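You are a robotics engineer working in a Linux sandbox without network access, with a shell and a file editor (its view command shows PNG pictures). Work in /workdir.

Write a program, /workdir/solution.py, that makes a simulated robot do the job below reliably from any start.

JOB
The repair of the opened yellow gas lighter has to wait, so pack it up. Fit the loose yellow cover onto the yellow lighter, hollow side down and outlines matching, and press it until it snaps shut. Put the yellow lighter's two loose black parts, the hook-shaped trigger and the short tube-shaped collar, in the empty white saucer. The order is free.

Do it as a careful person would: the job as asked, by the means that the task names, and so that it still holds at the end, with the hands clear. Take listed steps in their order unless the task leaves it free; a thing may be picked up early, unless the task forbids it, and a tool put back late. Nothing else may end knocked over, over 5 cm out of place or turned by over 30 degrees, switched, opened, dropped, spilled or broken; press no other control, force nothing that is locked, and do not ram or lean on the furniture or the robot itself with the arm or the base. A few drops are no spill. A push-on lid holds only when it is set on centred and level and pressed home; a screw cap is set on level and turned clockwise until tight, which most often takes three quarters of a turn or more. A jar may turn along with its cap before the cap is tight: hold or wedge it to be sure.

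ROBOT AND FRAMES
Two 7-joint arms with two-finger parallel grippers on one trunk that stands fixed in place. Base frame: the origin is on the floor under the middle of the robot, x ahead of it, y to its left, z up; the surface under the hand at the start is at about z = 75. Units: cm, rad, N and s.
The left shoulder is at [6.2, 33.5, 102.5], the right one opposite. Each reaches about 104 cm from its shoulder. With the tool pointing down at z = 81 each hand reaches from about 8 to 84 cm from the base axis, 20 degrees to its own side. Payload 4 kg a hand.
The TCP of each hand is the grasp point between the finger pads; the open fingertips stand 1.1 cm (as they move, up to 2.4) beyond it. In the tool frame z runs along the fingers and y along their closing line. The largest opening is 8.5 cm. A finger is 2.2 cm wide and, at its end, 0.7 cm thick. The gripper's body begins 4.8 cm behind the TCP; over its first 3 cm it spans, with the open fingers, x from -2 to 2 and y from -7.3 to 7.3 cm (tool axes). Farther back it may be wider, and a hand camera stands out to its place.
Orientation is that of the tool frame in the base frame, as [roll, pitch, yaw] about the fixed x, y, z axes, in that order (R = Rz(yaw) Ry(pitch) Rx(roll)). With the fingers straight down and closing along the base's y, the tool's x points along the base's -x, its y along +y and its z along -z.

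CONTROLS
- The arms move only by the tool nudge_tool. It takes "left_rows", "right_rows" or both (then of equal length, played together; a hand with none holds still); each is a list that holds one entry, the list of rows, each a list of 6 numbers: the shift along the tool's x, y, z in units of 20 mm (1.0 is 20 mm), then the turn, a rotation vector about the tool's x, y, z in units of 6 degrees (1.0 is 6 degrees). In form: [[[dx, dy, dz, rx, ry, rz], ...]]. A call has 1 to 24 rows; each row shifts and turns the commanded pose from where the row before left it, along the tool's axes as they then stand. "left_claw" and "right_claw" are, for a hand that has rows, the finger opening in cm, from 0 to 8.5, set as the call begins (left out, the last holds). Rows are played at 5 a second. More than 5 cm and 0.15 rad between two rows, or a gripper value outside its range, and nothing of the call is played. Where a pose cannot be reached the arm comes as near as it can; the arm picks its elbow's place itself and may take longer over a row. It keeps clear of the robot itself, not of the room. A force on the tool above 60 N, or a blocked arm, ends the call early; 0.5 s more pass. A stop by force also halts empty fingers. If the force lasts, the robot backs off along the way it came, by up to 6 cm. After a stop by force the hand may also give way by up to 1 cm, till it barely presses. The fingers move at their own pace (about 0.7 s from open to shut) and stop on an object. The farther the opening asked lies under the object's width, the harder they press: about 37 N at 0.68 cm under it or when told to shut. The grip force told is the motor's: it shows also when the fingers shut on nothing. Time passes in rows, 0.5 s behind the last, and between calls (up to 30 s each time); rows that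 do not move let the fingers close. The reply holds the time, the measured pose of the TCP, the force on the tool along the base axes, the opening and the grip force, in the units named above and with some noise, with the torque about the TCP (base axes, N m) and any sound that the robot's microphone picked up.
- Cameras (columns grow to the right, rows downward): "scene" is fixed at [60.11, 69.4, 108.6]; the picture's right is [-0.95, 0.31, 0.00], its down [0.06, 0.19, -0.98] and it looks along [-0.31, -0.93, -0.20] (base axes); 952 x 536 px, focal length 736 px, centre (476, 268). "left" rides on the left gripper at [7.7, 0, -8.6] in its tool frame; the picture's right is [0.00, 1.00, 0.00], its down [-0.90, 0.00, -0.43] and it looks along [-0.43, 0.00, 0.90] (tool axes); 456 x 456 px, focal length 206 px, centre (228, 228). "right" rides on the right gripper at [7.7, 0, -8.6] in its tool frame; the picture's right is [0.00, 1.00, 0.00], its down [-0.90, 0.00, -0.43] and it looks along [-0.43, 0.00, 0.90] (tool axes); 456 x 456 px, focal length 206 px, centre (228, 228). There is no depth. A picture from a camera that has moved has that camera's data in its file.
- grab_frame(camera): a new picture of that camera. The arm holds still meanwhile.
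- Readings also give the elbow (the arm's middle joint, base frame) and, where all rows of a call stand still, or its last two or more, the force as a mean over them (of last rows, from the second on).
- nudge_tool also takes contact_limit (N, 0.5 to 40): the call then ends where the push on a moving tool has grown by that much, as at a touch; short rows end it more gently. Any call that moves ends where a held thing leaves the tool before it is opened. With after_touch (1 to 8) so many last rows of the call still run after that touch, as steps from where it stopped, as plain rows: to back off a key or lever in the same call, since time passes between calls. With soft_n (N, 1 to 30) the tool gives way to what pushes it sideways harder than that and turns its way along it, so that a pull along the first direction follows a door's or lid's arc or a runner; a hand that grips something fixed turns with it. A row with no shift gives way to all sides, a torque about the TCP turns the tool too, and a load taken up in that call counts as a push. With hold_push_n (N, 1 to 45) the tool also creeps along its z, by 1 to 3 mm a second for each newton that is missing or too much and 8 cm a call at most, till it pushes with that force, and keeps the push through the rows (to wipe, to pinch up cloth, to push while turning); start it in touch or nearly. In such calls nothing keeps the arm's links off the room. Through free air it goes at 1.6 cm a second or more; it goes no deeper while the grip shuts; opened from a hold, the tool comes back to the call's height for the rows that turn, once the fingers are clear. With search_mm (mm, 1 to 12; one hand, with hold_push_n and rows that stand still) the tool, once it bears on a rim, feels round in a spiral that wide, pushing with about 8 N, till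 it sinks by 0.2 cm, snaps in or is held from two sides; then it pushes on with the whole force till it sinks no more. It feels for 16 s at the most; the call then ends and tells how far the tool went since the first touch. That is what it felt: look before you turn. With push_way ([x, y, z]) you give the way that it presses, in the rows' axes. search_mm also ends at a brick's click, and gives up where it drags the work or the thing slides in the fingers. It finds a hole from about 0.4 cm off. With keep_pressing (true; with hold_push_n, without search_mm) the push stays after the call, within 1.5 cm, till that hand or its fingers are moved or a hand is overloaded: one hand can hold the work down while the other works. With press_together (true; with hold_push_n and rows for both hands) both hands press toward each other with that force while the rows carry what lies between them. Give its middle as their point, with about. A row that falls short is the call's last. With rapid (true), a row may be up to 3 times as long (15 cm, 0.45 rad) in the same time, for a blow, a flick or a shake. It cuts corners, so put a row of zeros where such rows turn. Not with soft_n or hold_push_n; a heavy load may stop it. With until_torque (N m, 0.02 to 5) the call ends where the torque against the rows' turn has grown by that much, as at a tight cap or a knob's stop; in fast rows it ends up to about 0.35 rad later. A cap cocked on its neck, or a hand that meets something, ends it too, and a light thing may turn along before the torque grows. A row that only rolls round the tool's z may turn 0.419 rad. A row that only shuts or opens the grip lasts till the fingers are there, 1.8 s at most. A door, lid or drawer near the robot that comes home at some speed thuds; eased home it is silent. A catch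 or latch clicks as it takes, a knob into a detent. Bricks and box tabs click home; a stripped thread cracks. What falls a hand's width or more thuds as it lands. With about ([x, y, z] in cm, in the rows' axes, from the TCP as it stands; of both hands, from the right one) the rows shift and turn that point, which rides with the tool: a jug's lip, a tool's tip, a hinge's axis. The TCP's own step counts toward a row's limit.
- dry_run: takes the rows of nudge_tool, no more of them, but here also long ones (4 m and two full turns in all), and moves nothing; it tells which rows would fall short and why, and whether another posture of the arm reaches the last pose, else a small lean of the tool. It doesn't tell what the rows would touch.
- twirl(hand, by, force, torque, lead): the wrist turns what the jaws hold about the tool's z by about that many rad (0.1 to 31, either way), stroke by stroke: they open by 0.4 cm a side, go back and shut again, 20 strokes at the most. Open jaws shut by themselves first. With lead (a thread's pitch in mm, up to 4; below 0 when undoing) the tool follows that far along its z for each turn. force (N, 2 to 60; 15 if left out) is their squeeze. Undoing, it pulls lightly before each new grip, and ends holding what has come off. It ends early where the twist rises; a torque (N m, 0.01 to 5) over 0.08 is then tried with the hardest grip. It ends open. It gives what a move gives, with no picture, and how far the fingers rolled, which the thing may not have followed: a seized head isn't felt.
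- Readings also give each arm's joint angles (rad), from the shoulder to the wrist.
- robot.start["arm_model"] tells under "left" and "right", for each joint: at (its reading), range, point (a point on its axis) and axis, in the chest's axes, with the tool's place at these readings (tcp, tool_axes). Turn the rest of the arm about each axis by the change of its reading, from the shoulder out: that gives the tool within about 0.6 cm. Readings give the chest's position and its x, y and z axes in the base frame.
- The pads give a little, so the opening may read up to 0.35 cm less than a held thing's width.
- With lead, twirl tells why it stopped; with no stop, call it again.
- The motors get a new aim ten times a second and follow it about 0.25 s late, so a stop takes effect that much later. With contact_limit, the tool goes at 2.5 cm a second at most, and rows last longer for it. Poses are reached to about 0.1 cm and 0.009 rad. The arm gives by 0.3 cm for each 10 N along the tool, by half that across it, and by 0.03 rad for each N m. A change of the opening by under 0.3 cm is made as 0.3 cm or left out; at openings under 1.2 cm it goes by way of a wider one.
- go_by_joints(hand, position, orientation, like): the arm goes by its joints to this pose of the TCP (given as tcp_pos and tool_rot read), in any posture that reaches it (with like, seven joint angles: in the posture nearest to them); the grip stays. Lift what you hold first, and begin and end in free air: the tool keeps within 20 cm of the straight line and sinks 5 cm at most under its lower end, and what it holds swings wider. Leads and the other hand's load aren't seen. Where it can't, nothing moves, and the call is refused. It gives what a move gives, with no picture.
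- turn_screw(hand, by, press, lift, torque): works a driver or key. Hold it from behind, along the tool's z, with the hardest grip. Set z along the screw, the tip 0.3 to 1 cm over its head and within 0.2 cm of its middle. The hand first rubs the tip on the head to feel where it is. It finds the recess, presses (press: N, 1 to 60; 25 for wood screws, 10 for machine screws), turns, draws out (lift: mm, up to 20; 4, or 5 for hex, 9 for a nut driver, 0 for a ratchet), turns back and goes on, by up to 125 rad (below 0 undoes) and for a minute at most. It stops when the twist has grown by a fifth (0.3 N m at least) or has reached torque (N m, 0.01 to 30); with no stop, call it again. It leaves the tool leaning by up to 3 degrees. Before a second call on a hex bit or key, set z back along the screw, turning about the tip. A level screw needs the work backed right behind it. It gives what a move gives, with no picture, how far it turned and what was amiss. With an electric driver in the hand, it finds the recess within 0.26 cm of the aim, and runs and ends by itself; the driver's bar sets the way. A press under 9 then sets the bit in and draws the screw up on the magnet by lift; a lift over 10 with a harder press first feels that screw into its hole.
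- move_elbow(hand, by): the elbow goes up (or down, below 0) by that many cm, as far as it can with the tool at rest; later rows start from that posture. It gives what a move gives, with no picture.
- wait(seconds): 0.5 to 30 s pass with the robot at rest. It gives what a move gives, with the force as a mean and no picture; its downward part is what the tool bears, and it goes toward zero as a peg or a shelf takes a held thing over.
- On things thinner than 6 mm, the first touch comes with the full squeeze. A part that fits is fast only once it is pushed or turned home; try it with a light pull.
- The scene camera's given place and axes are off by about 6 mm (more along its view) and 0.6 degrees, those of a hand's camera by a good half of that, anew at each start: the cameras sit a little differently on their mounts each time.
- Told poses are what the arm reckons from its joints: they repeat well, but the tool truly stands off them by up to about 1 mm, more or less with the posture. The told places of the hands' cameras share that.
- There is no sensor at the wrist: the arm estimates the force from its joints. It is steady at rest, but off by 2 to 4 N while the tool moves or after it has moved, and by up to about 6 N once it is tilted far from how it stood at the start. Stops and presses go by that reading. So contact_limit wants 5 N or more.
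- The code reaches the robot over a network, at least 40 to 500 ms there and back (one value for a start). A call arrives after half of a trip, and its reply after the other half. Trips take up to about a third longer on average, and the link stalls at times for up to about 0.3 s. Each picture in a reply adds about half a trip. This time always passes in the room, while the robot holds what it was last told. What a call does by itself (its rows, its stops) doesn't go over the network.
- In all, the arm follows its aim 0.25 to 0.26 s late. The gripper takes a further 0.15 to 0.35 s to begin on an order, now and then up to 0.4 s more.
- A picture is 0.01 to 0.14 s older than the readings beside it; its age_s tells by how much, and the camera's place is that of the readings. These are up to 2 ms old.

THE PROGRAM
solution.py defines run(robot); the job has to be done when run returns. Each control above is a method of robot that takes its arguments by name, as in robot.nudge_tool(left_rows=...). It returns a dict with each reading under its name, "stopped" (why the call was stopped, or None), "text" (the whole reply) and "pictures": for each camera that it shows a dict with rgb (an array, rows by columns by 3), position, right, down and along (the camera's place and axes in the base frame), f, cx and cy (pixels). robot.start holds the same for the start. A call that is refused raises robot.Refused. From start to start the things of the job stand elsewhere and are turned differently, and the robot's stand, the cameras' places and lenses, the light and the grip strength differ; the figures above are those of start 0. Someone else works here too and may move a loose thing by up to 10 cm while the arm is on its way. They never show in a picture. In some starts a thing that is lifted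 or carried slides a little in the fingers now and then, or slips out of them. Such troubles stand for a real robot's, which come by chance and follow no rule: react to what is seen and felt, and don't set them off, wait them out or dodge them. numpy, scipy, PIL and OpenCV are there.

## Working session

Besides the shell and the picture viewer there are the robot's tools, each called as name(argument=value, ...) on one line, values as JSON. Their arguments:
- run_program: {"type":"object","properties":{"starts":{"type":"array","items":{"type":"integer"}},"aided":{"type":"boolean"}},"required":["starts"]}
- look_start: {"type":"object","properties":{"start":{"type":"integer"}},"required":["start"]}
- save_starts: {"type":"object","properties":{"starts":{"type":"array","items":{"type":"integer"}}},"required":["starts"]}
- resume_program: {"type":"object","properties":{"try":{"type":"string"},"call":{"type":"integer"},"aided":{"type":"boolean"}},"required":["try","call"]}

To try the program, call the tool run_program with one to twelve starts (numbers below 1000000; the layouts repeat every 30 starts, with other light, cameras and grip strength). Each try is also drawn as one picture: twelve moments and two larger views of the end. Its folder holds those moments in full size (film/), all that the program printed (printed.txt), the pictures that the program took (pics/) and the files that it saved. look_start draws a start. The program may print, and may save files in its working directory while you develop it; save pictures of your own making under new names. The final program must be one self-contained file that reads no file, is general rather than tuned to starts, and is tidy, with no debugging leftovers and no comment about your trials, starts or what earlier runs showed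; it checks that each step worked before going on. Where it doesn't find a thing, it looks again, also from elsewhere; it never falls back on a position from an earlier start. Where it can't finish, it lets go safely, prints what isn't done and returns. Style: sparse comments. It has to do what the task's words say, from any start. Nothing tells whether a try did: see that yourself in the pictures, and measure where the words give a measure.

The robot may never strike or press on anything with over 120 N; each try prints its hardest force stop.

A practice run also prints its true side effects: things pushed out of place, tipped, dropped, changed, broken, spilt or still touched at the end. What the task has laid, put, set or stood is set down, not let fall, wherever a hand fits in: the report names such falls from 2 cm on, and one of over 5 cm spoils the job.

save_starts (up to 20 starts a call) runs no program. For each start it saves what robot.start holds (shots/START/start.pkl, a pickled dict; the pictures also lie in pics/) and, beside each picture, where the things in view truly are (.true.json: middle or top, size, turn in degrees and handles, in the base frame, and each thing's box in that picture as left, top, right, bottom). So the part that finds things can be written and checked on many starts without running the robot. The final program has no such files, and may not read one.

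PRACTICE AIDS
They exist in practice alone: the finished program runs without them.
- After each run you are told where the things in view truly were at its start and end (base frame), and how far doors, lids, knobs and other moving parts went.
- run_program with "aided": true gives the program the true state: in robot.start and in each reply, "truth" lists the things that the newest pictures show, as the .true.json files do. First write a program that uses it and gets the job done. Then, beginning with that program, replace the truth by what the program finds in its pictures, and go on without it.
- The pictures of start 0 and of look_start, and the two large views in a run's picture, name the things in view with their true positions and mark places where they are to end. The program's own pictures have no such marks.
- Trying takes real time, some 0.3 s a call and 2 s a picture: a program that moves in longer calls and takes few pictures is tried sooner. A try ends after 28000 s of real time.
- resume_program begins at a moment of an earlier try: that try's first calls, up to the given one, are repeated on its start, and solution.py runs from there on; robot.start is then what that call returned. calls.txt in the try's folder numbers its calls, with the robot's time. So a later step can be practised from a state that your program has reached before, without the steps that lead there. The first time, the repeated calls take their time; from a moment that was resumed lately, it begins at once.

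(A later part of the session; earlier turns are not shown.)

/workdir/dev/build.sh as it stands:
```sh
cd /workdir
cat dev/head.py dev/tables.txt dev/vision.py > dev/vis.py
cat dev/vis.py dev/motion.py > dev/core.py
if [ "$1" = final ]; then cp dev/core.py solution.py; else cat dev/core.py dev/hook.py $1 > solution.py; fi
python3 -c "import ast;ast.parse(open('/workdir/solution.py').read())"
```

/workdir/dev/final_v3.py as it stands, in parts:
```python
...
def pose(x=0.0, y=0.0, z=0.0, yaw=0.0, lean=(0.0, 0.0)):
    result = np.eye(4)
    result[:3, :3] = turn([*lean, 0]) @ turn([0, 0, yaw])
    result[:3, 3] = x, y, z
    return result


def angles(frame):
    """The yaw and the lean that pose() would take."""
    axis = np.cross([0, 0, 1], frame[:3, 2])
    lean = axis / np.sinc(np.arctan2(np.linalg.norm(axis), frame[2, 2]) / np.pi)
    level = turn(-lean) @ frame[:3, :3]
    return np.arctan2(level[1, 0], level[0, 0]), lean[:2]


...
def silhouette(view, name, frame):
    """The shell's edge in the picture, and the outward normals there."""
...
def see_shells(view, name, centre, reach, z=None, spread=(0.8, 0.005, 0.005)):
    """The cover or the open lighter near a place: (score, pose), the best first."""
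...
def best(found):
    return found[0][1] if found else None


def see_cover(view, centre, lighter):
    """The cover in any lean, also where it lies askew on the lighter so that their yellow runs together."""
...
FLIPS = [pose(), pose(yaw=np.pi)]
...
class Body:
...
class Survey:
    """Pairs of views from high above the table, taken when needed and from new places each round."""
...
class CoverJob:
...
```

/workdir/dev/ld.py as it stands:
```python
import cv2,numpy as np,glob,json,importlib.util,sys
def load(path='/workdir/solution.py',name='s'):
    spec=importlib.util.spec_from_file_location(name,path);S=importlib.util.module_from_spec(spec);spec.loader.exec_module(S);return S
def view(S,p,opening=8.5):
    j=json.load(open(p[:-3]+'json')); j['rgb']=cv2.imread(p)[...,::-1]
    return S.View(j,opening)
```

View /workdir/dev/v.png

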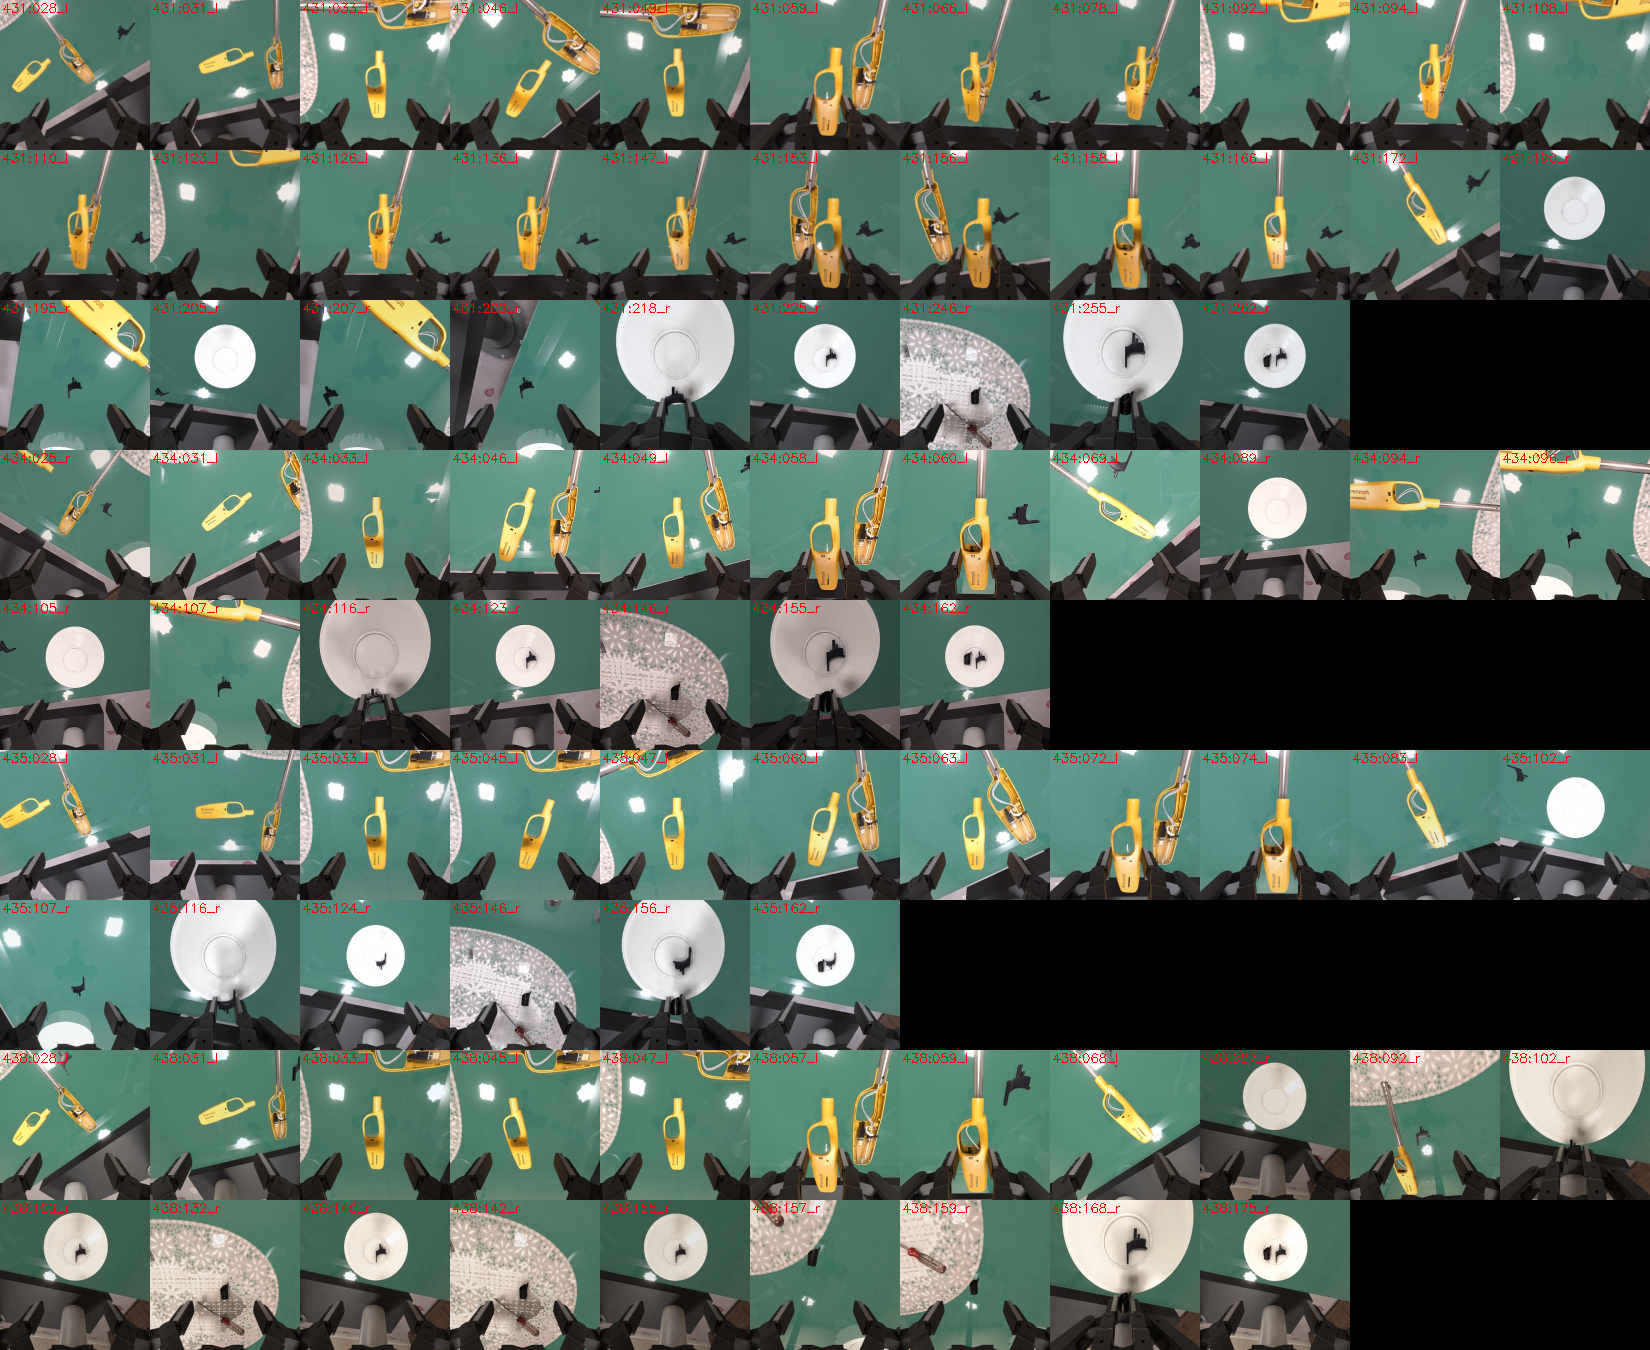

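View /workdir/dev/v036.png

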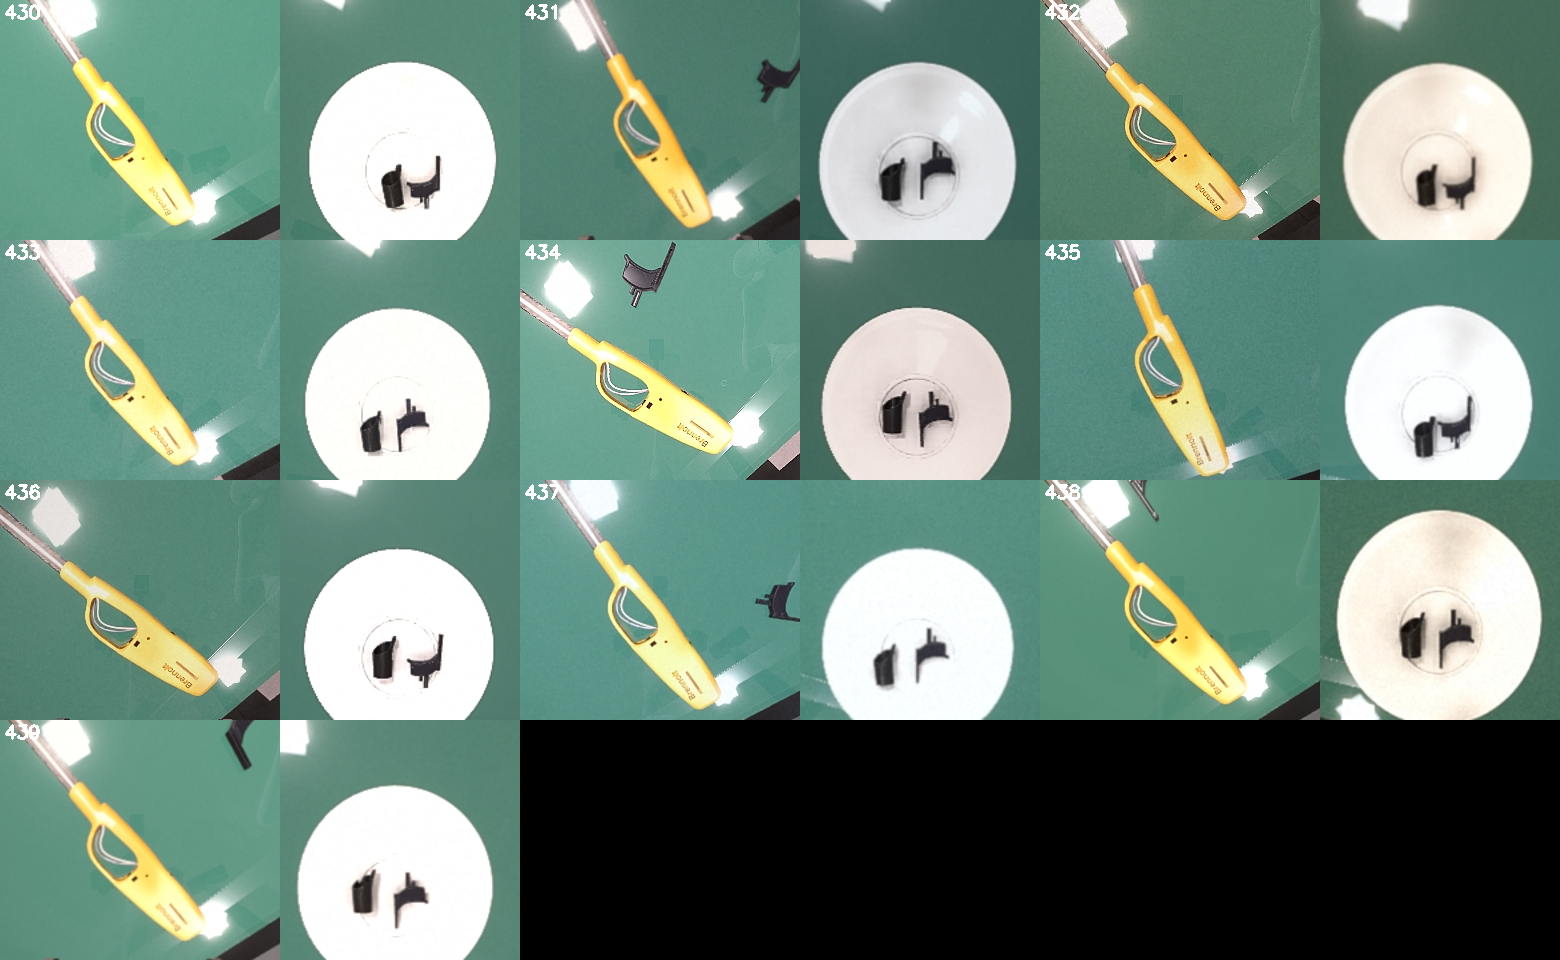

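```bash
cd /workdir && cat dev/hook.py | head -60; sed -n 48,125p runs/036_start431/calls.txt | awk '{printf "%s:%s%s ", $1,$2,($4=="grab_frame"?"G":"")}'; echo; python3 - <<'E'
import sys; sys.path.insert(0,'dev')
from ld import *
S=load('/workdir/dev/final_v3.py')
d='runs/036_start431/pics/'
v=view(S,d+'059_left.png',4.2); L=S.best(S.see_shells(v,'lighter',np.array([37.3,10.5]),12)); print('L',L[:3,3].round(2),np.degrees(S.angles(L)[0]).round(1))
ts=[]
for n in ('066','078','094','110','126','136','147'):
    v=view(S,d+n+'_left.png'); c=S.see_cover(v,np.array([37,11.]),L)
    im=cv2.resize(cv2.imread(d+n+'_left.png'),None,fx=2,fy=2,interpolation=cv2.INTER_CUBIC)
    for q in S.silhouette(v,'cover',c)[0]: cv2.circle(im,tuple((2*q+0.5).round().astype(int).tolist()),1,(255,0,0),-1)
    for q in S.silhouette(v,'lighter',L)[0]: cv2.circle(im,tuple((2*q+0.5).round().astype(int).tolist()),1,(0,0,255),-1)
    print(n,c[:3,3].round(2),np.degrees(S.angles(c)[0]).round(1),S.angles(c)[1].round(2))
    ts.append(im[180:680,350:570])
cv2.imwrite('dev/v.png',np.hstack(ts))
E
```

```text
# ---- practice instrumentation ----
import pickle as _pk
np.set_printoptions(precision=2, suppress=True, linewidth=200)
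_LOG = []; _TR = open('trace.txt', 'w')
def _f(v):
    if isinstance(v, np.ndarray) and v.shape == (4, 4):
        y, l = np.arctan2(v[1, 0], v[0, 0]), angles(v)[1]
        return '<%.2f %.2f %.2f y%.1f l%.1f,%.1f>' % (*v[:3, 3], np.degrees(y), *np.degrees(l))
    if isinstance(v, (list, tuple)): return '(' + ' '.join(_f(x) for x in v) + ')'
    if isinstance(v, Arm): return v.side
    if isinstance(v, (float, np.floating)): return '%.2f' % v
    if isinstance(v, (View, Plan)): return '#%s' % getattr(v, 'n', '')
    if isinstance(v, (CoverJob, PartsJob, Survey)) or callable(v): return ''
    return str(v)
def _t(*a): print(*a, file=_TR, flush=True)
def _wrap(owner, name, post=None):
    fn = owner[name] if isinstance(owner, dict) else getattr(owner, name)
    def w(*a, **k):
        r = fn(*a, **k)
        _t(name, _f(a), {x: _f(y) for x, y in k.items()} or '', '->', _f(r), post(*a) if post else '')
        return r
    if isinstance(owner, dict): owner[name] = w
    else: setattr(owner, name, w)
def _st(arm, *a):
    r = arm.body.readings
    tr = ' '.join('%s%s/%s/%s' % (t['name'].split()[-1][:3], t['centre'], t['yaw'], t['tilt']) for t in r.get('truth', []) if t['name'] in ('lighter cover', 'gas lighter')) if arm.aim[2, 3] < 80 else ''
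    return 't%.0f z%.2f o%.2f g%.0f F%s %s %s %s' % (r['time'], arm.read('tcp_pos')[2], arm.opening, arm.read('finger_force'), arm.read('contact_force'), (r['stopped'] or '').split('): ')[-1][:32], r.get('heard') or '', tr) + ' J' + str(np.array(arm.read('joint angles'))) + ' E' + str(np.array(arm.read('elbow')).round())
_look = Arm.look
def _l(self):
    v = _look(self); v.n = len(_LOG)
    _LOG.append(dict(tag=self.side, opening=self.opening, hand=self.aim, pic=dict(rgb=v.rgb.astype(np.uint8), position=v.position, right=v.axes[:, 0], down=v.axes[:, 1], along=v.axes[:, 2], f=v.focal, cx=228., cy=228.)))
    _t('look', v.n, _f(self.aim)); return v
Arm.look = _l
for _n in ('go', 'set_claw'): _wrap(Arm, _n, _st)
for _n in ('see_shells', 'see_cover', 'see_saucers', 'see_parts', 'confirm_parts', 'parts_in_saucer'): _wrap(globals(), _n)
for _n in ('pick', 'held_cover', 'sight_both', 'lower_cover', 'check', 'press_with_fingertips', 'pull_clear', 'clearance', 'take_sighting'): _wrap(CoverJob, _n, lambda j, *a: '| %s %s rise%.2f' % (j.arm.side, 'flip' if j.flip[0, 0] < 0 else '', j.arm.camera_rise))
for _n in ('pick', 'find', 'choose_grip'): _wrap(PartsJob, _n)
_nudge = Body.nudge
def _nd(self, **a):
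    _nudge(self, **a)
    if 'short' in self.readings['text'] or 'reach' in self.readings['text']: _t('TEXT', self.readings['text'][:400].replace('\n', ' '))
Body.nudge = _nd
_trav = Arm.travel
def _tv(self, *a, **k):
    if self.winding > 1.25: _t('WOUND', self.side, _f(self.aim), self.read('joint angles'))
    _trav(self, *a, **k)
Arm.travel = _tv
_park = Arm.park
def _pk2(self):
    n = self.body.readings['time']; _park(self); _t('parked', self.side, self.read('joint angles'), _f(self.aim))
Arm.park = _pk2
_run = run
def run(robot):
    try: _run(robot)
    finally: _pk.dump(_LOG, open('log.pkl', 'wb')); print('pictures', len(_LOG))
48:93.5 49:94.5 50:96.5 51:96.7G 52:99.7 53:103.7 54:104.6 55:107.0 56:108.3 57:110.6 58:111.8 59:113.4 60:113.7G 61:116.8 62:120.6 63:121.6 64:124.0 65:124.9 66:128.2 67:132.3 68:134.4 69:135.6 70:137.1 71:137.3G 72:141.5 73:141.8G 74:144.6 75:148.2 76:149.1 77:151.3 78:152.2 79:155.6 80:159.5 81:161.6 82:162.8 83:164.3 84:164.6G 85:168.9 86:169.2G 87:172.3 88:176.0 89:177.1 90:179.5 91:180.4 92:183.7 93:187.9 94:190.3 95:191.5 96:193.2 97:193.4G 98:197.7 99:197.9G 100:200.8 101:204.4 102:205.3 103:207.7 104:208.6 105:210.8 106:211.7 107:213.5 108:213.7G 109:216.2 110:220.0 111:221.0 112:223.3 113:224.3 114:226.6 115:227.5 116:229.1 117:229.4G 118:231.7 119:235.4 120:237.6 121:238.8 122:240.0 123:240.2G 124:242.4 125:242.7G 
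L [37.43 10.01 75.3 ] -0.3
066 [36.62 11.12 75.34] 2.4 [-0.42 -0.06]
078 [36.76 10.02 75.23] 0.6 [-0.37  0.  ]
094 [36.65  9.79 75.15] 0.9 [-0.34  0.02]
110 [36.71  9.39 75.23] -0.1 [-0.34  0.02]
126 [36.72  9.04 75.13] -0.5 [-0.32  0.03]
136 [36.75  8.58 75.16] -1.1 [-0.31  0.03]
147 [36.78  7.86 75.53] 0.7 [0.08 0.05]
```

View /workdir/dev/v.png

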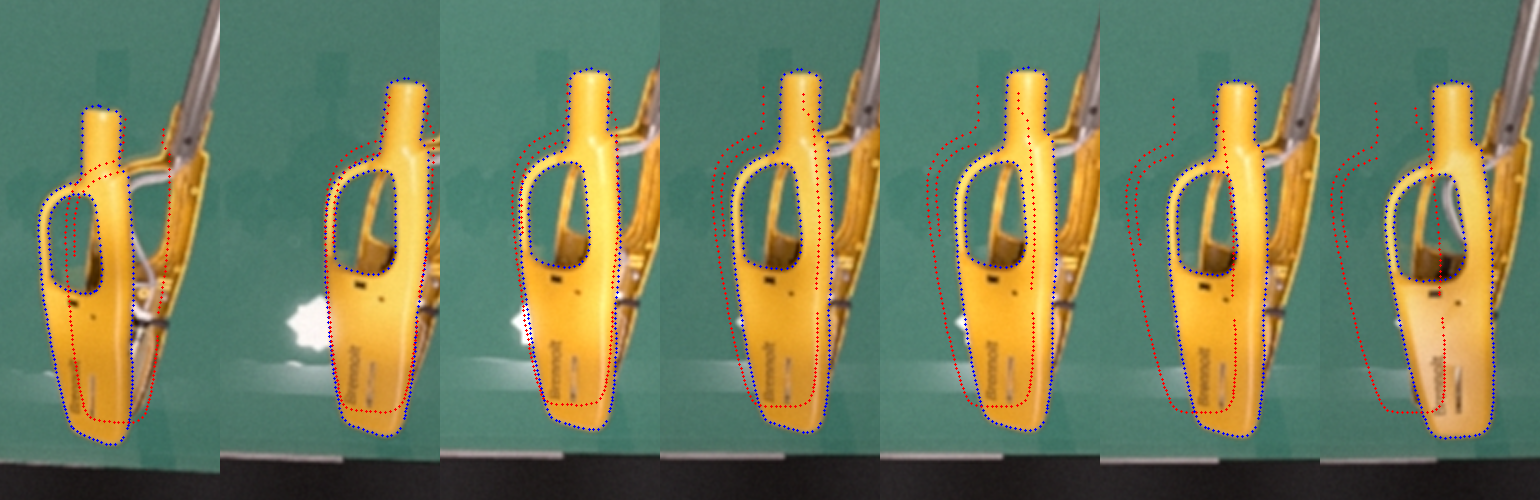

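```bash
cd /workdir && sed -n 30,52p runs/036_start431/calls.txt | awk '{printf "%s:%s%s ", $1,$2,($4=="grab_frame"?"G":"")}'; echo; cat dev/x4.py | head -40; cat > dev/x5.py <<'E'


def run(robot):
    body = Body(robot)
    job = CoverJob(body, Survey(body))
    job.lighter = pose(37.4, 10.3, 75.9, 0.0)
    job.cover = pose(36.8, 11.2, 75.0, 0.0)
    job.home = pose(42.4, 23.7, 75.0, -np.pi / 2)
    job.arm, job.flip = body.arms[0], FLIPS[0]
    job.arm.camera_rise = 0.45
    try:
        print(job.run())
    finally:
        _pk.dump(_LOG, open('log.pkl', 'wb'))
E
python3 - <<'E'
import sys; sys.path.insert(0,'dev')
from ld import *
S=load('/workdir/dev/final_v3.py')
d='runs/036_start431/pics/'
for n in ('033','049'):
    v=view(S,d+n+'_left.png'); c=S.best(S.see_shells(v,'cover',v.position[:2],14,spread=(.8,.1,.1))); print(n,c[:3,3].round(2))
E
sh dev/build.sh dev/x5.py
```

```text
30:61.2 31:62.8 32:64.4 33:66.8 34:67.8 35:69.3 36:69.6G 37:72.1 38:72.4G 39:74.7 40:79.0 41:80.0 42:82.4 43:83.9 44:87.0 45:87.3G 46:90.3 47:91.3 48:93.5 49:94.5 50:96.5 51:96.7G 52:99.7 

class _Proxy:
    def __init__(self, robot):
        self.r = robot
        self.start = dict(robot.start, pictures={s: robot.grab_frame(camera=s)['pictures'][s] for s in ('left', 'right')})
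    def __getattr__(self, n): return getattr(self.r, n)
def run(robot):
    body = Body(_Proxy(robot)); arm = body.arms[0]
    def tell(w): print(w, _f(arm.measured()), np.array(arm.read('joint angles')), arm.read('elbow'), body.readings['time'])
    high = arm.eased(pose(74, 3.4, 102, arm.bearing(pose(74, 3.4))) @ pose(x=-4)); low = pose(74, 3.4, 84, 0.1, (0, -0.3))
    tell('start'); arm.go(high); tell('high, as before'); arm.go(low); tell('low, as before')
    arm.park(); tell('parked'); print(body.readings['text'][-250:].replace('\n', ' '))
    arm.travel(high); tell('high'); arm.travel(low); tell('low'); arm.park(); tell('parked')
033 [42.07 23.78 74.3 ]
049 [38.16 22.23 74.28]
```

```bash
cd /workdir && ls dev && cat dev/build.sh && cat dev/x4.py && cat dev/x5.py && wc dev/final_v3.py
```

```text
a1.py
ba.pkl
ba.py
ba0.py
ba2.pkl
ba2.py
build.sh
cand.py
core.py
ends.py
final_v1.py
final_v2.py
final_v3.py
head.py
hook.py
ld.py
lib0.py
lib1.py
m_left0.png
m_left1.png
m_right0.png
m_right1.png
m_scene0.png
m_scene1.png
mont.py
motion.py
motion_v1.py
motion_v2.py
outline0.pkl
r1.py
r10.py
r11.py
r2.pkl
r2.py
r3.pkl
r3.py
r4.pkl
r4.py
r5.py
r6.py
r7.py
r8.py
r9.pkl
r9.py
rect.py
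reg.pkl
show.py
strip.py
sum.py
t1.py
t10.py
t11.py
t12.py
t13.py
t14.py
t15.py
t16.py
t17.py
t2.py
t3.py
t4.py
t5.py
t6.py
t7.py
t8.py
t9.py
tables.txt
truth.py
v.png
v032.png
v033.png
v035.png
v036.png
vis.py
vision.py
vision_v1.py
vision_v2.py
x1.py
x2.py
x3.py
x4.py
x5.py
cd /workdir
cat dev/head.py dev/tables.txt dev/vision.py > dev/vis.py
cat dev/vis.py dev/motion.py > dev/core.py
if [ "$1" = final ]; then cp dev/core.py solution.py; else cat dev/core.py dev/hook.py $1 > solution.py; fi
python3 -c "import ast;ast.parse(open('/workdir/solution.py').read())"

class _Proxy:
    def __init__(self, robot):
        self.r = robot
        self.start = dict(robot.start, pictures={s: robot.grab_frame(camera=s)['pictures'][s] for s in ('left', 'right')})
    def __getattr__(self, n): return getattr(self.r, n)
def run(robot):
    body = Body(_Proxy(robot)); arm = body.arms[0]
    def tell(w): print(w, _f(arm.measured()), np.array(arm.read('joint angles')), arm.read('elbow'), body.readings['time'])
    high = arm.eased(pose(74, 3.4, 102, arm.bearing(pose(74, 3.4))) @ pose(x=-4)); low = pose(74, 3.4, 84, 0.1, (0, -0.3))
    tell('start'); arm.go(high); tell('high, as before'); arm.go(low); tell('low, as before')
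    arm.park(); tell('parked'); print(body.readings['text'][-250:].replace('\n', ' '))
    arm.travel(high); tell('high'); arm.travel(low); tell('low'); arm.park(); tell('parked')


def run(robot):
    body = Body(robot)
    job = CoverJob(body, Survey(body))
    job.lighter = pose(37.4, 10.3, 75.9, 0.0)
    job.cover = pose(36.8, 11.2, 75.0, 0.0)
    job.home = pose(42.4, 23.7, 75.0, -np.pi / 2)
    job.arm, job.flip = body.arms[0], FLIPS[0]
    job.arm.camera_rise = 0.45
    try:
        print(job.run())
    finally:
        _pk.dump(_LOG, open('log.pkl', 'wb'))
 1014  5653 46686 dev/final_v3.py
```

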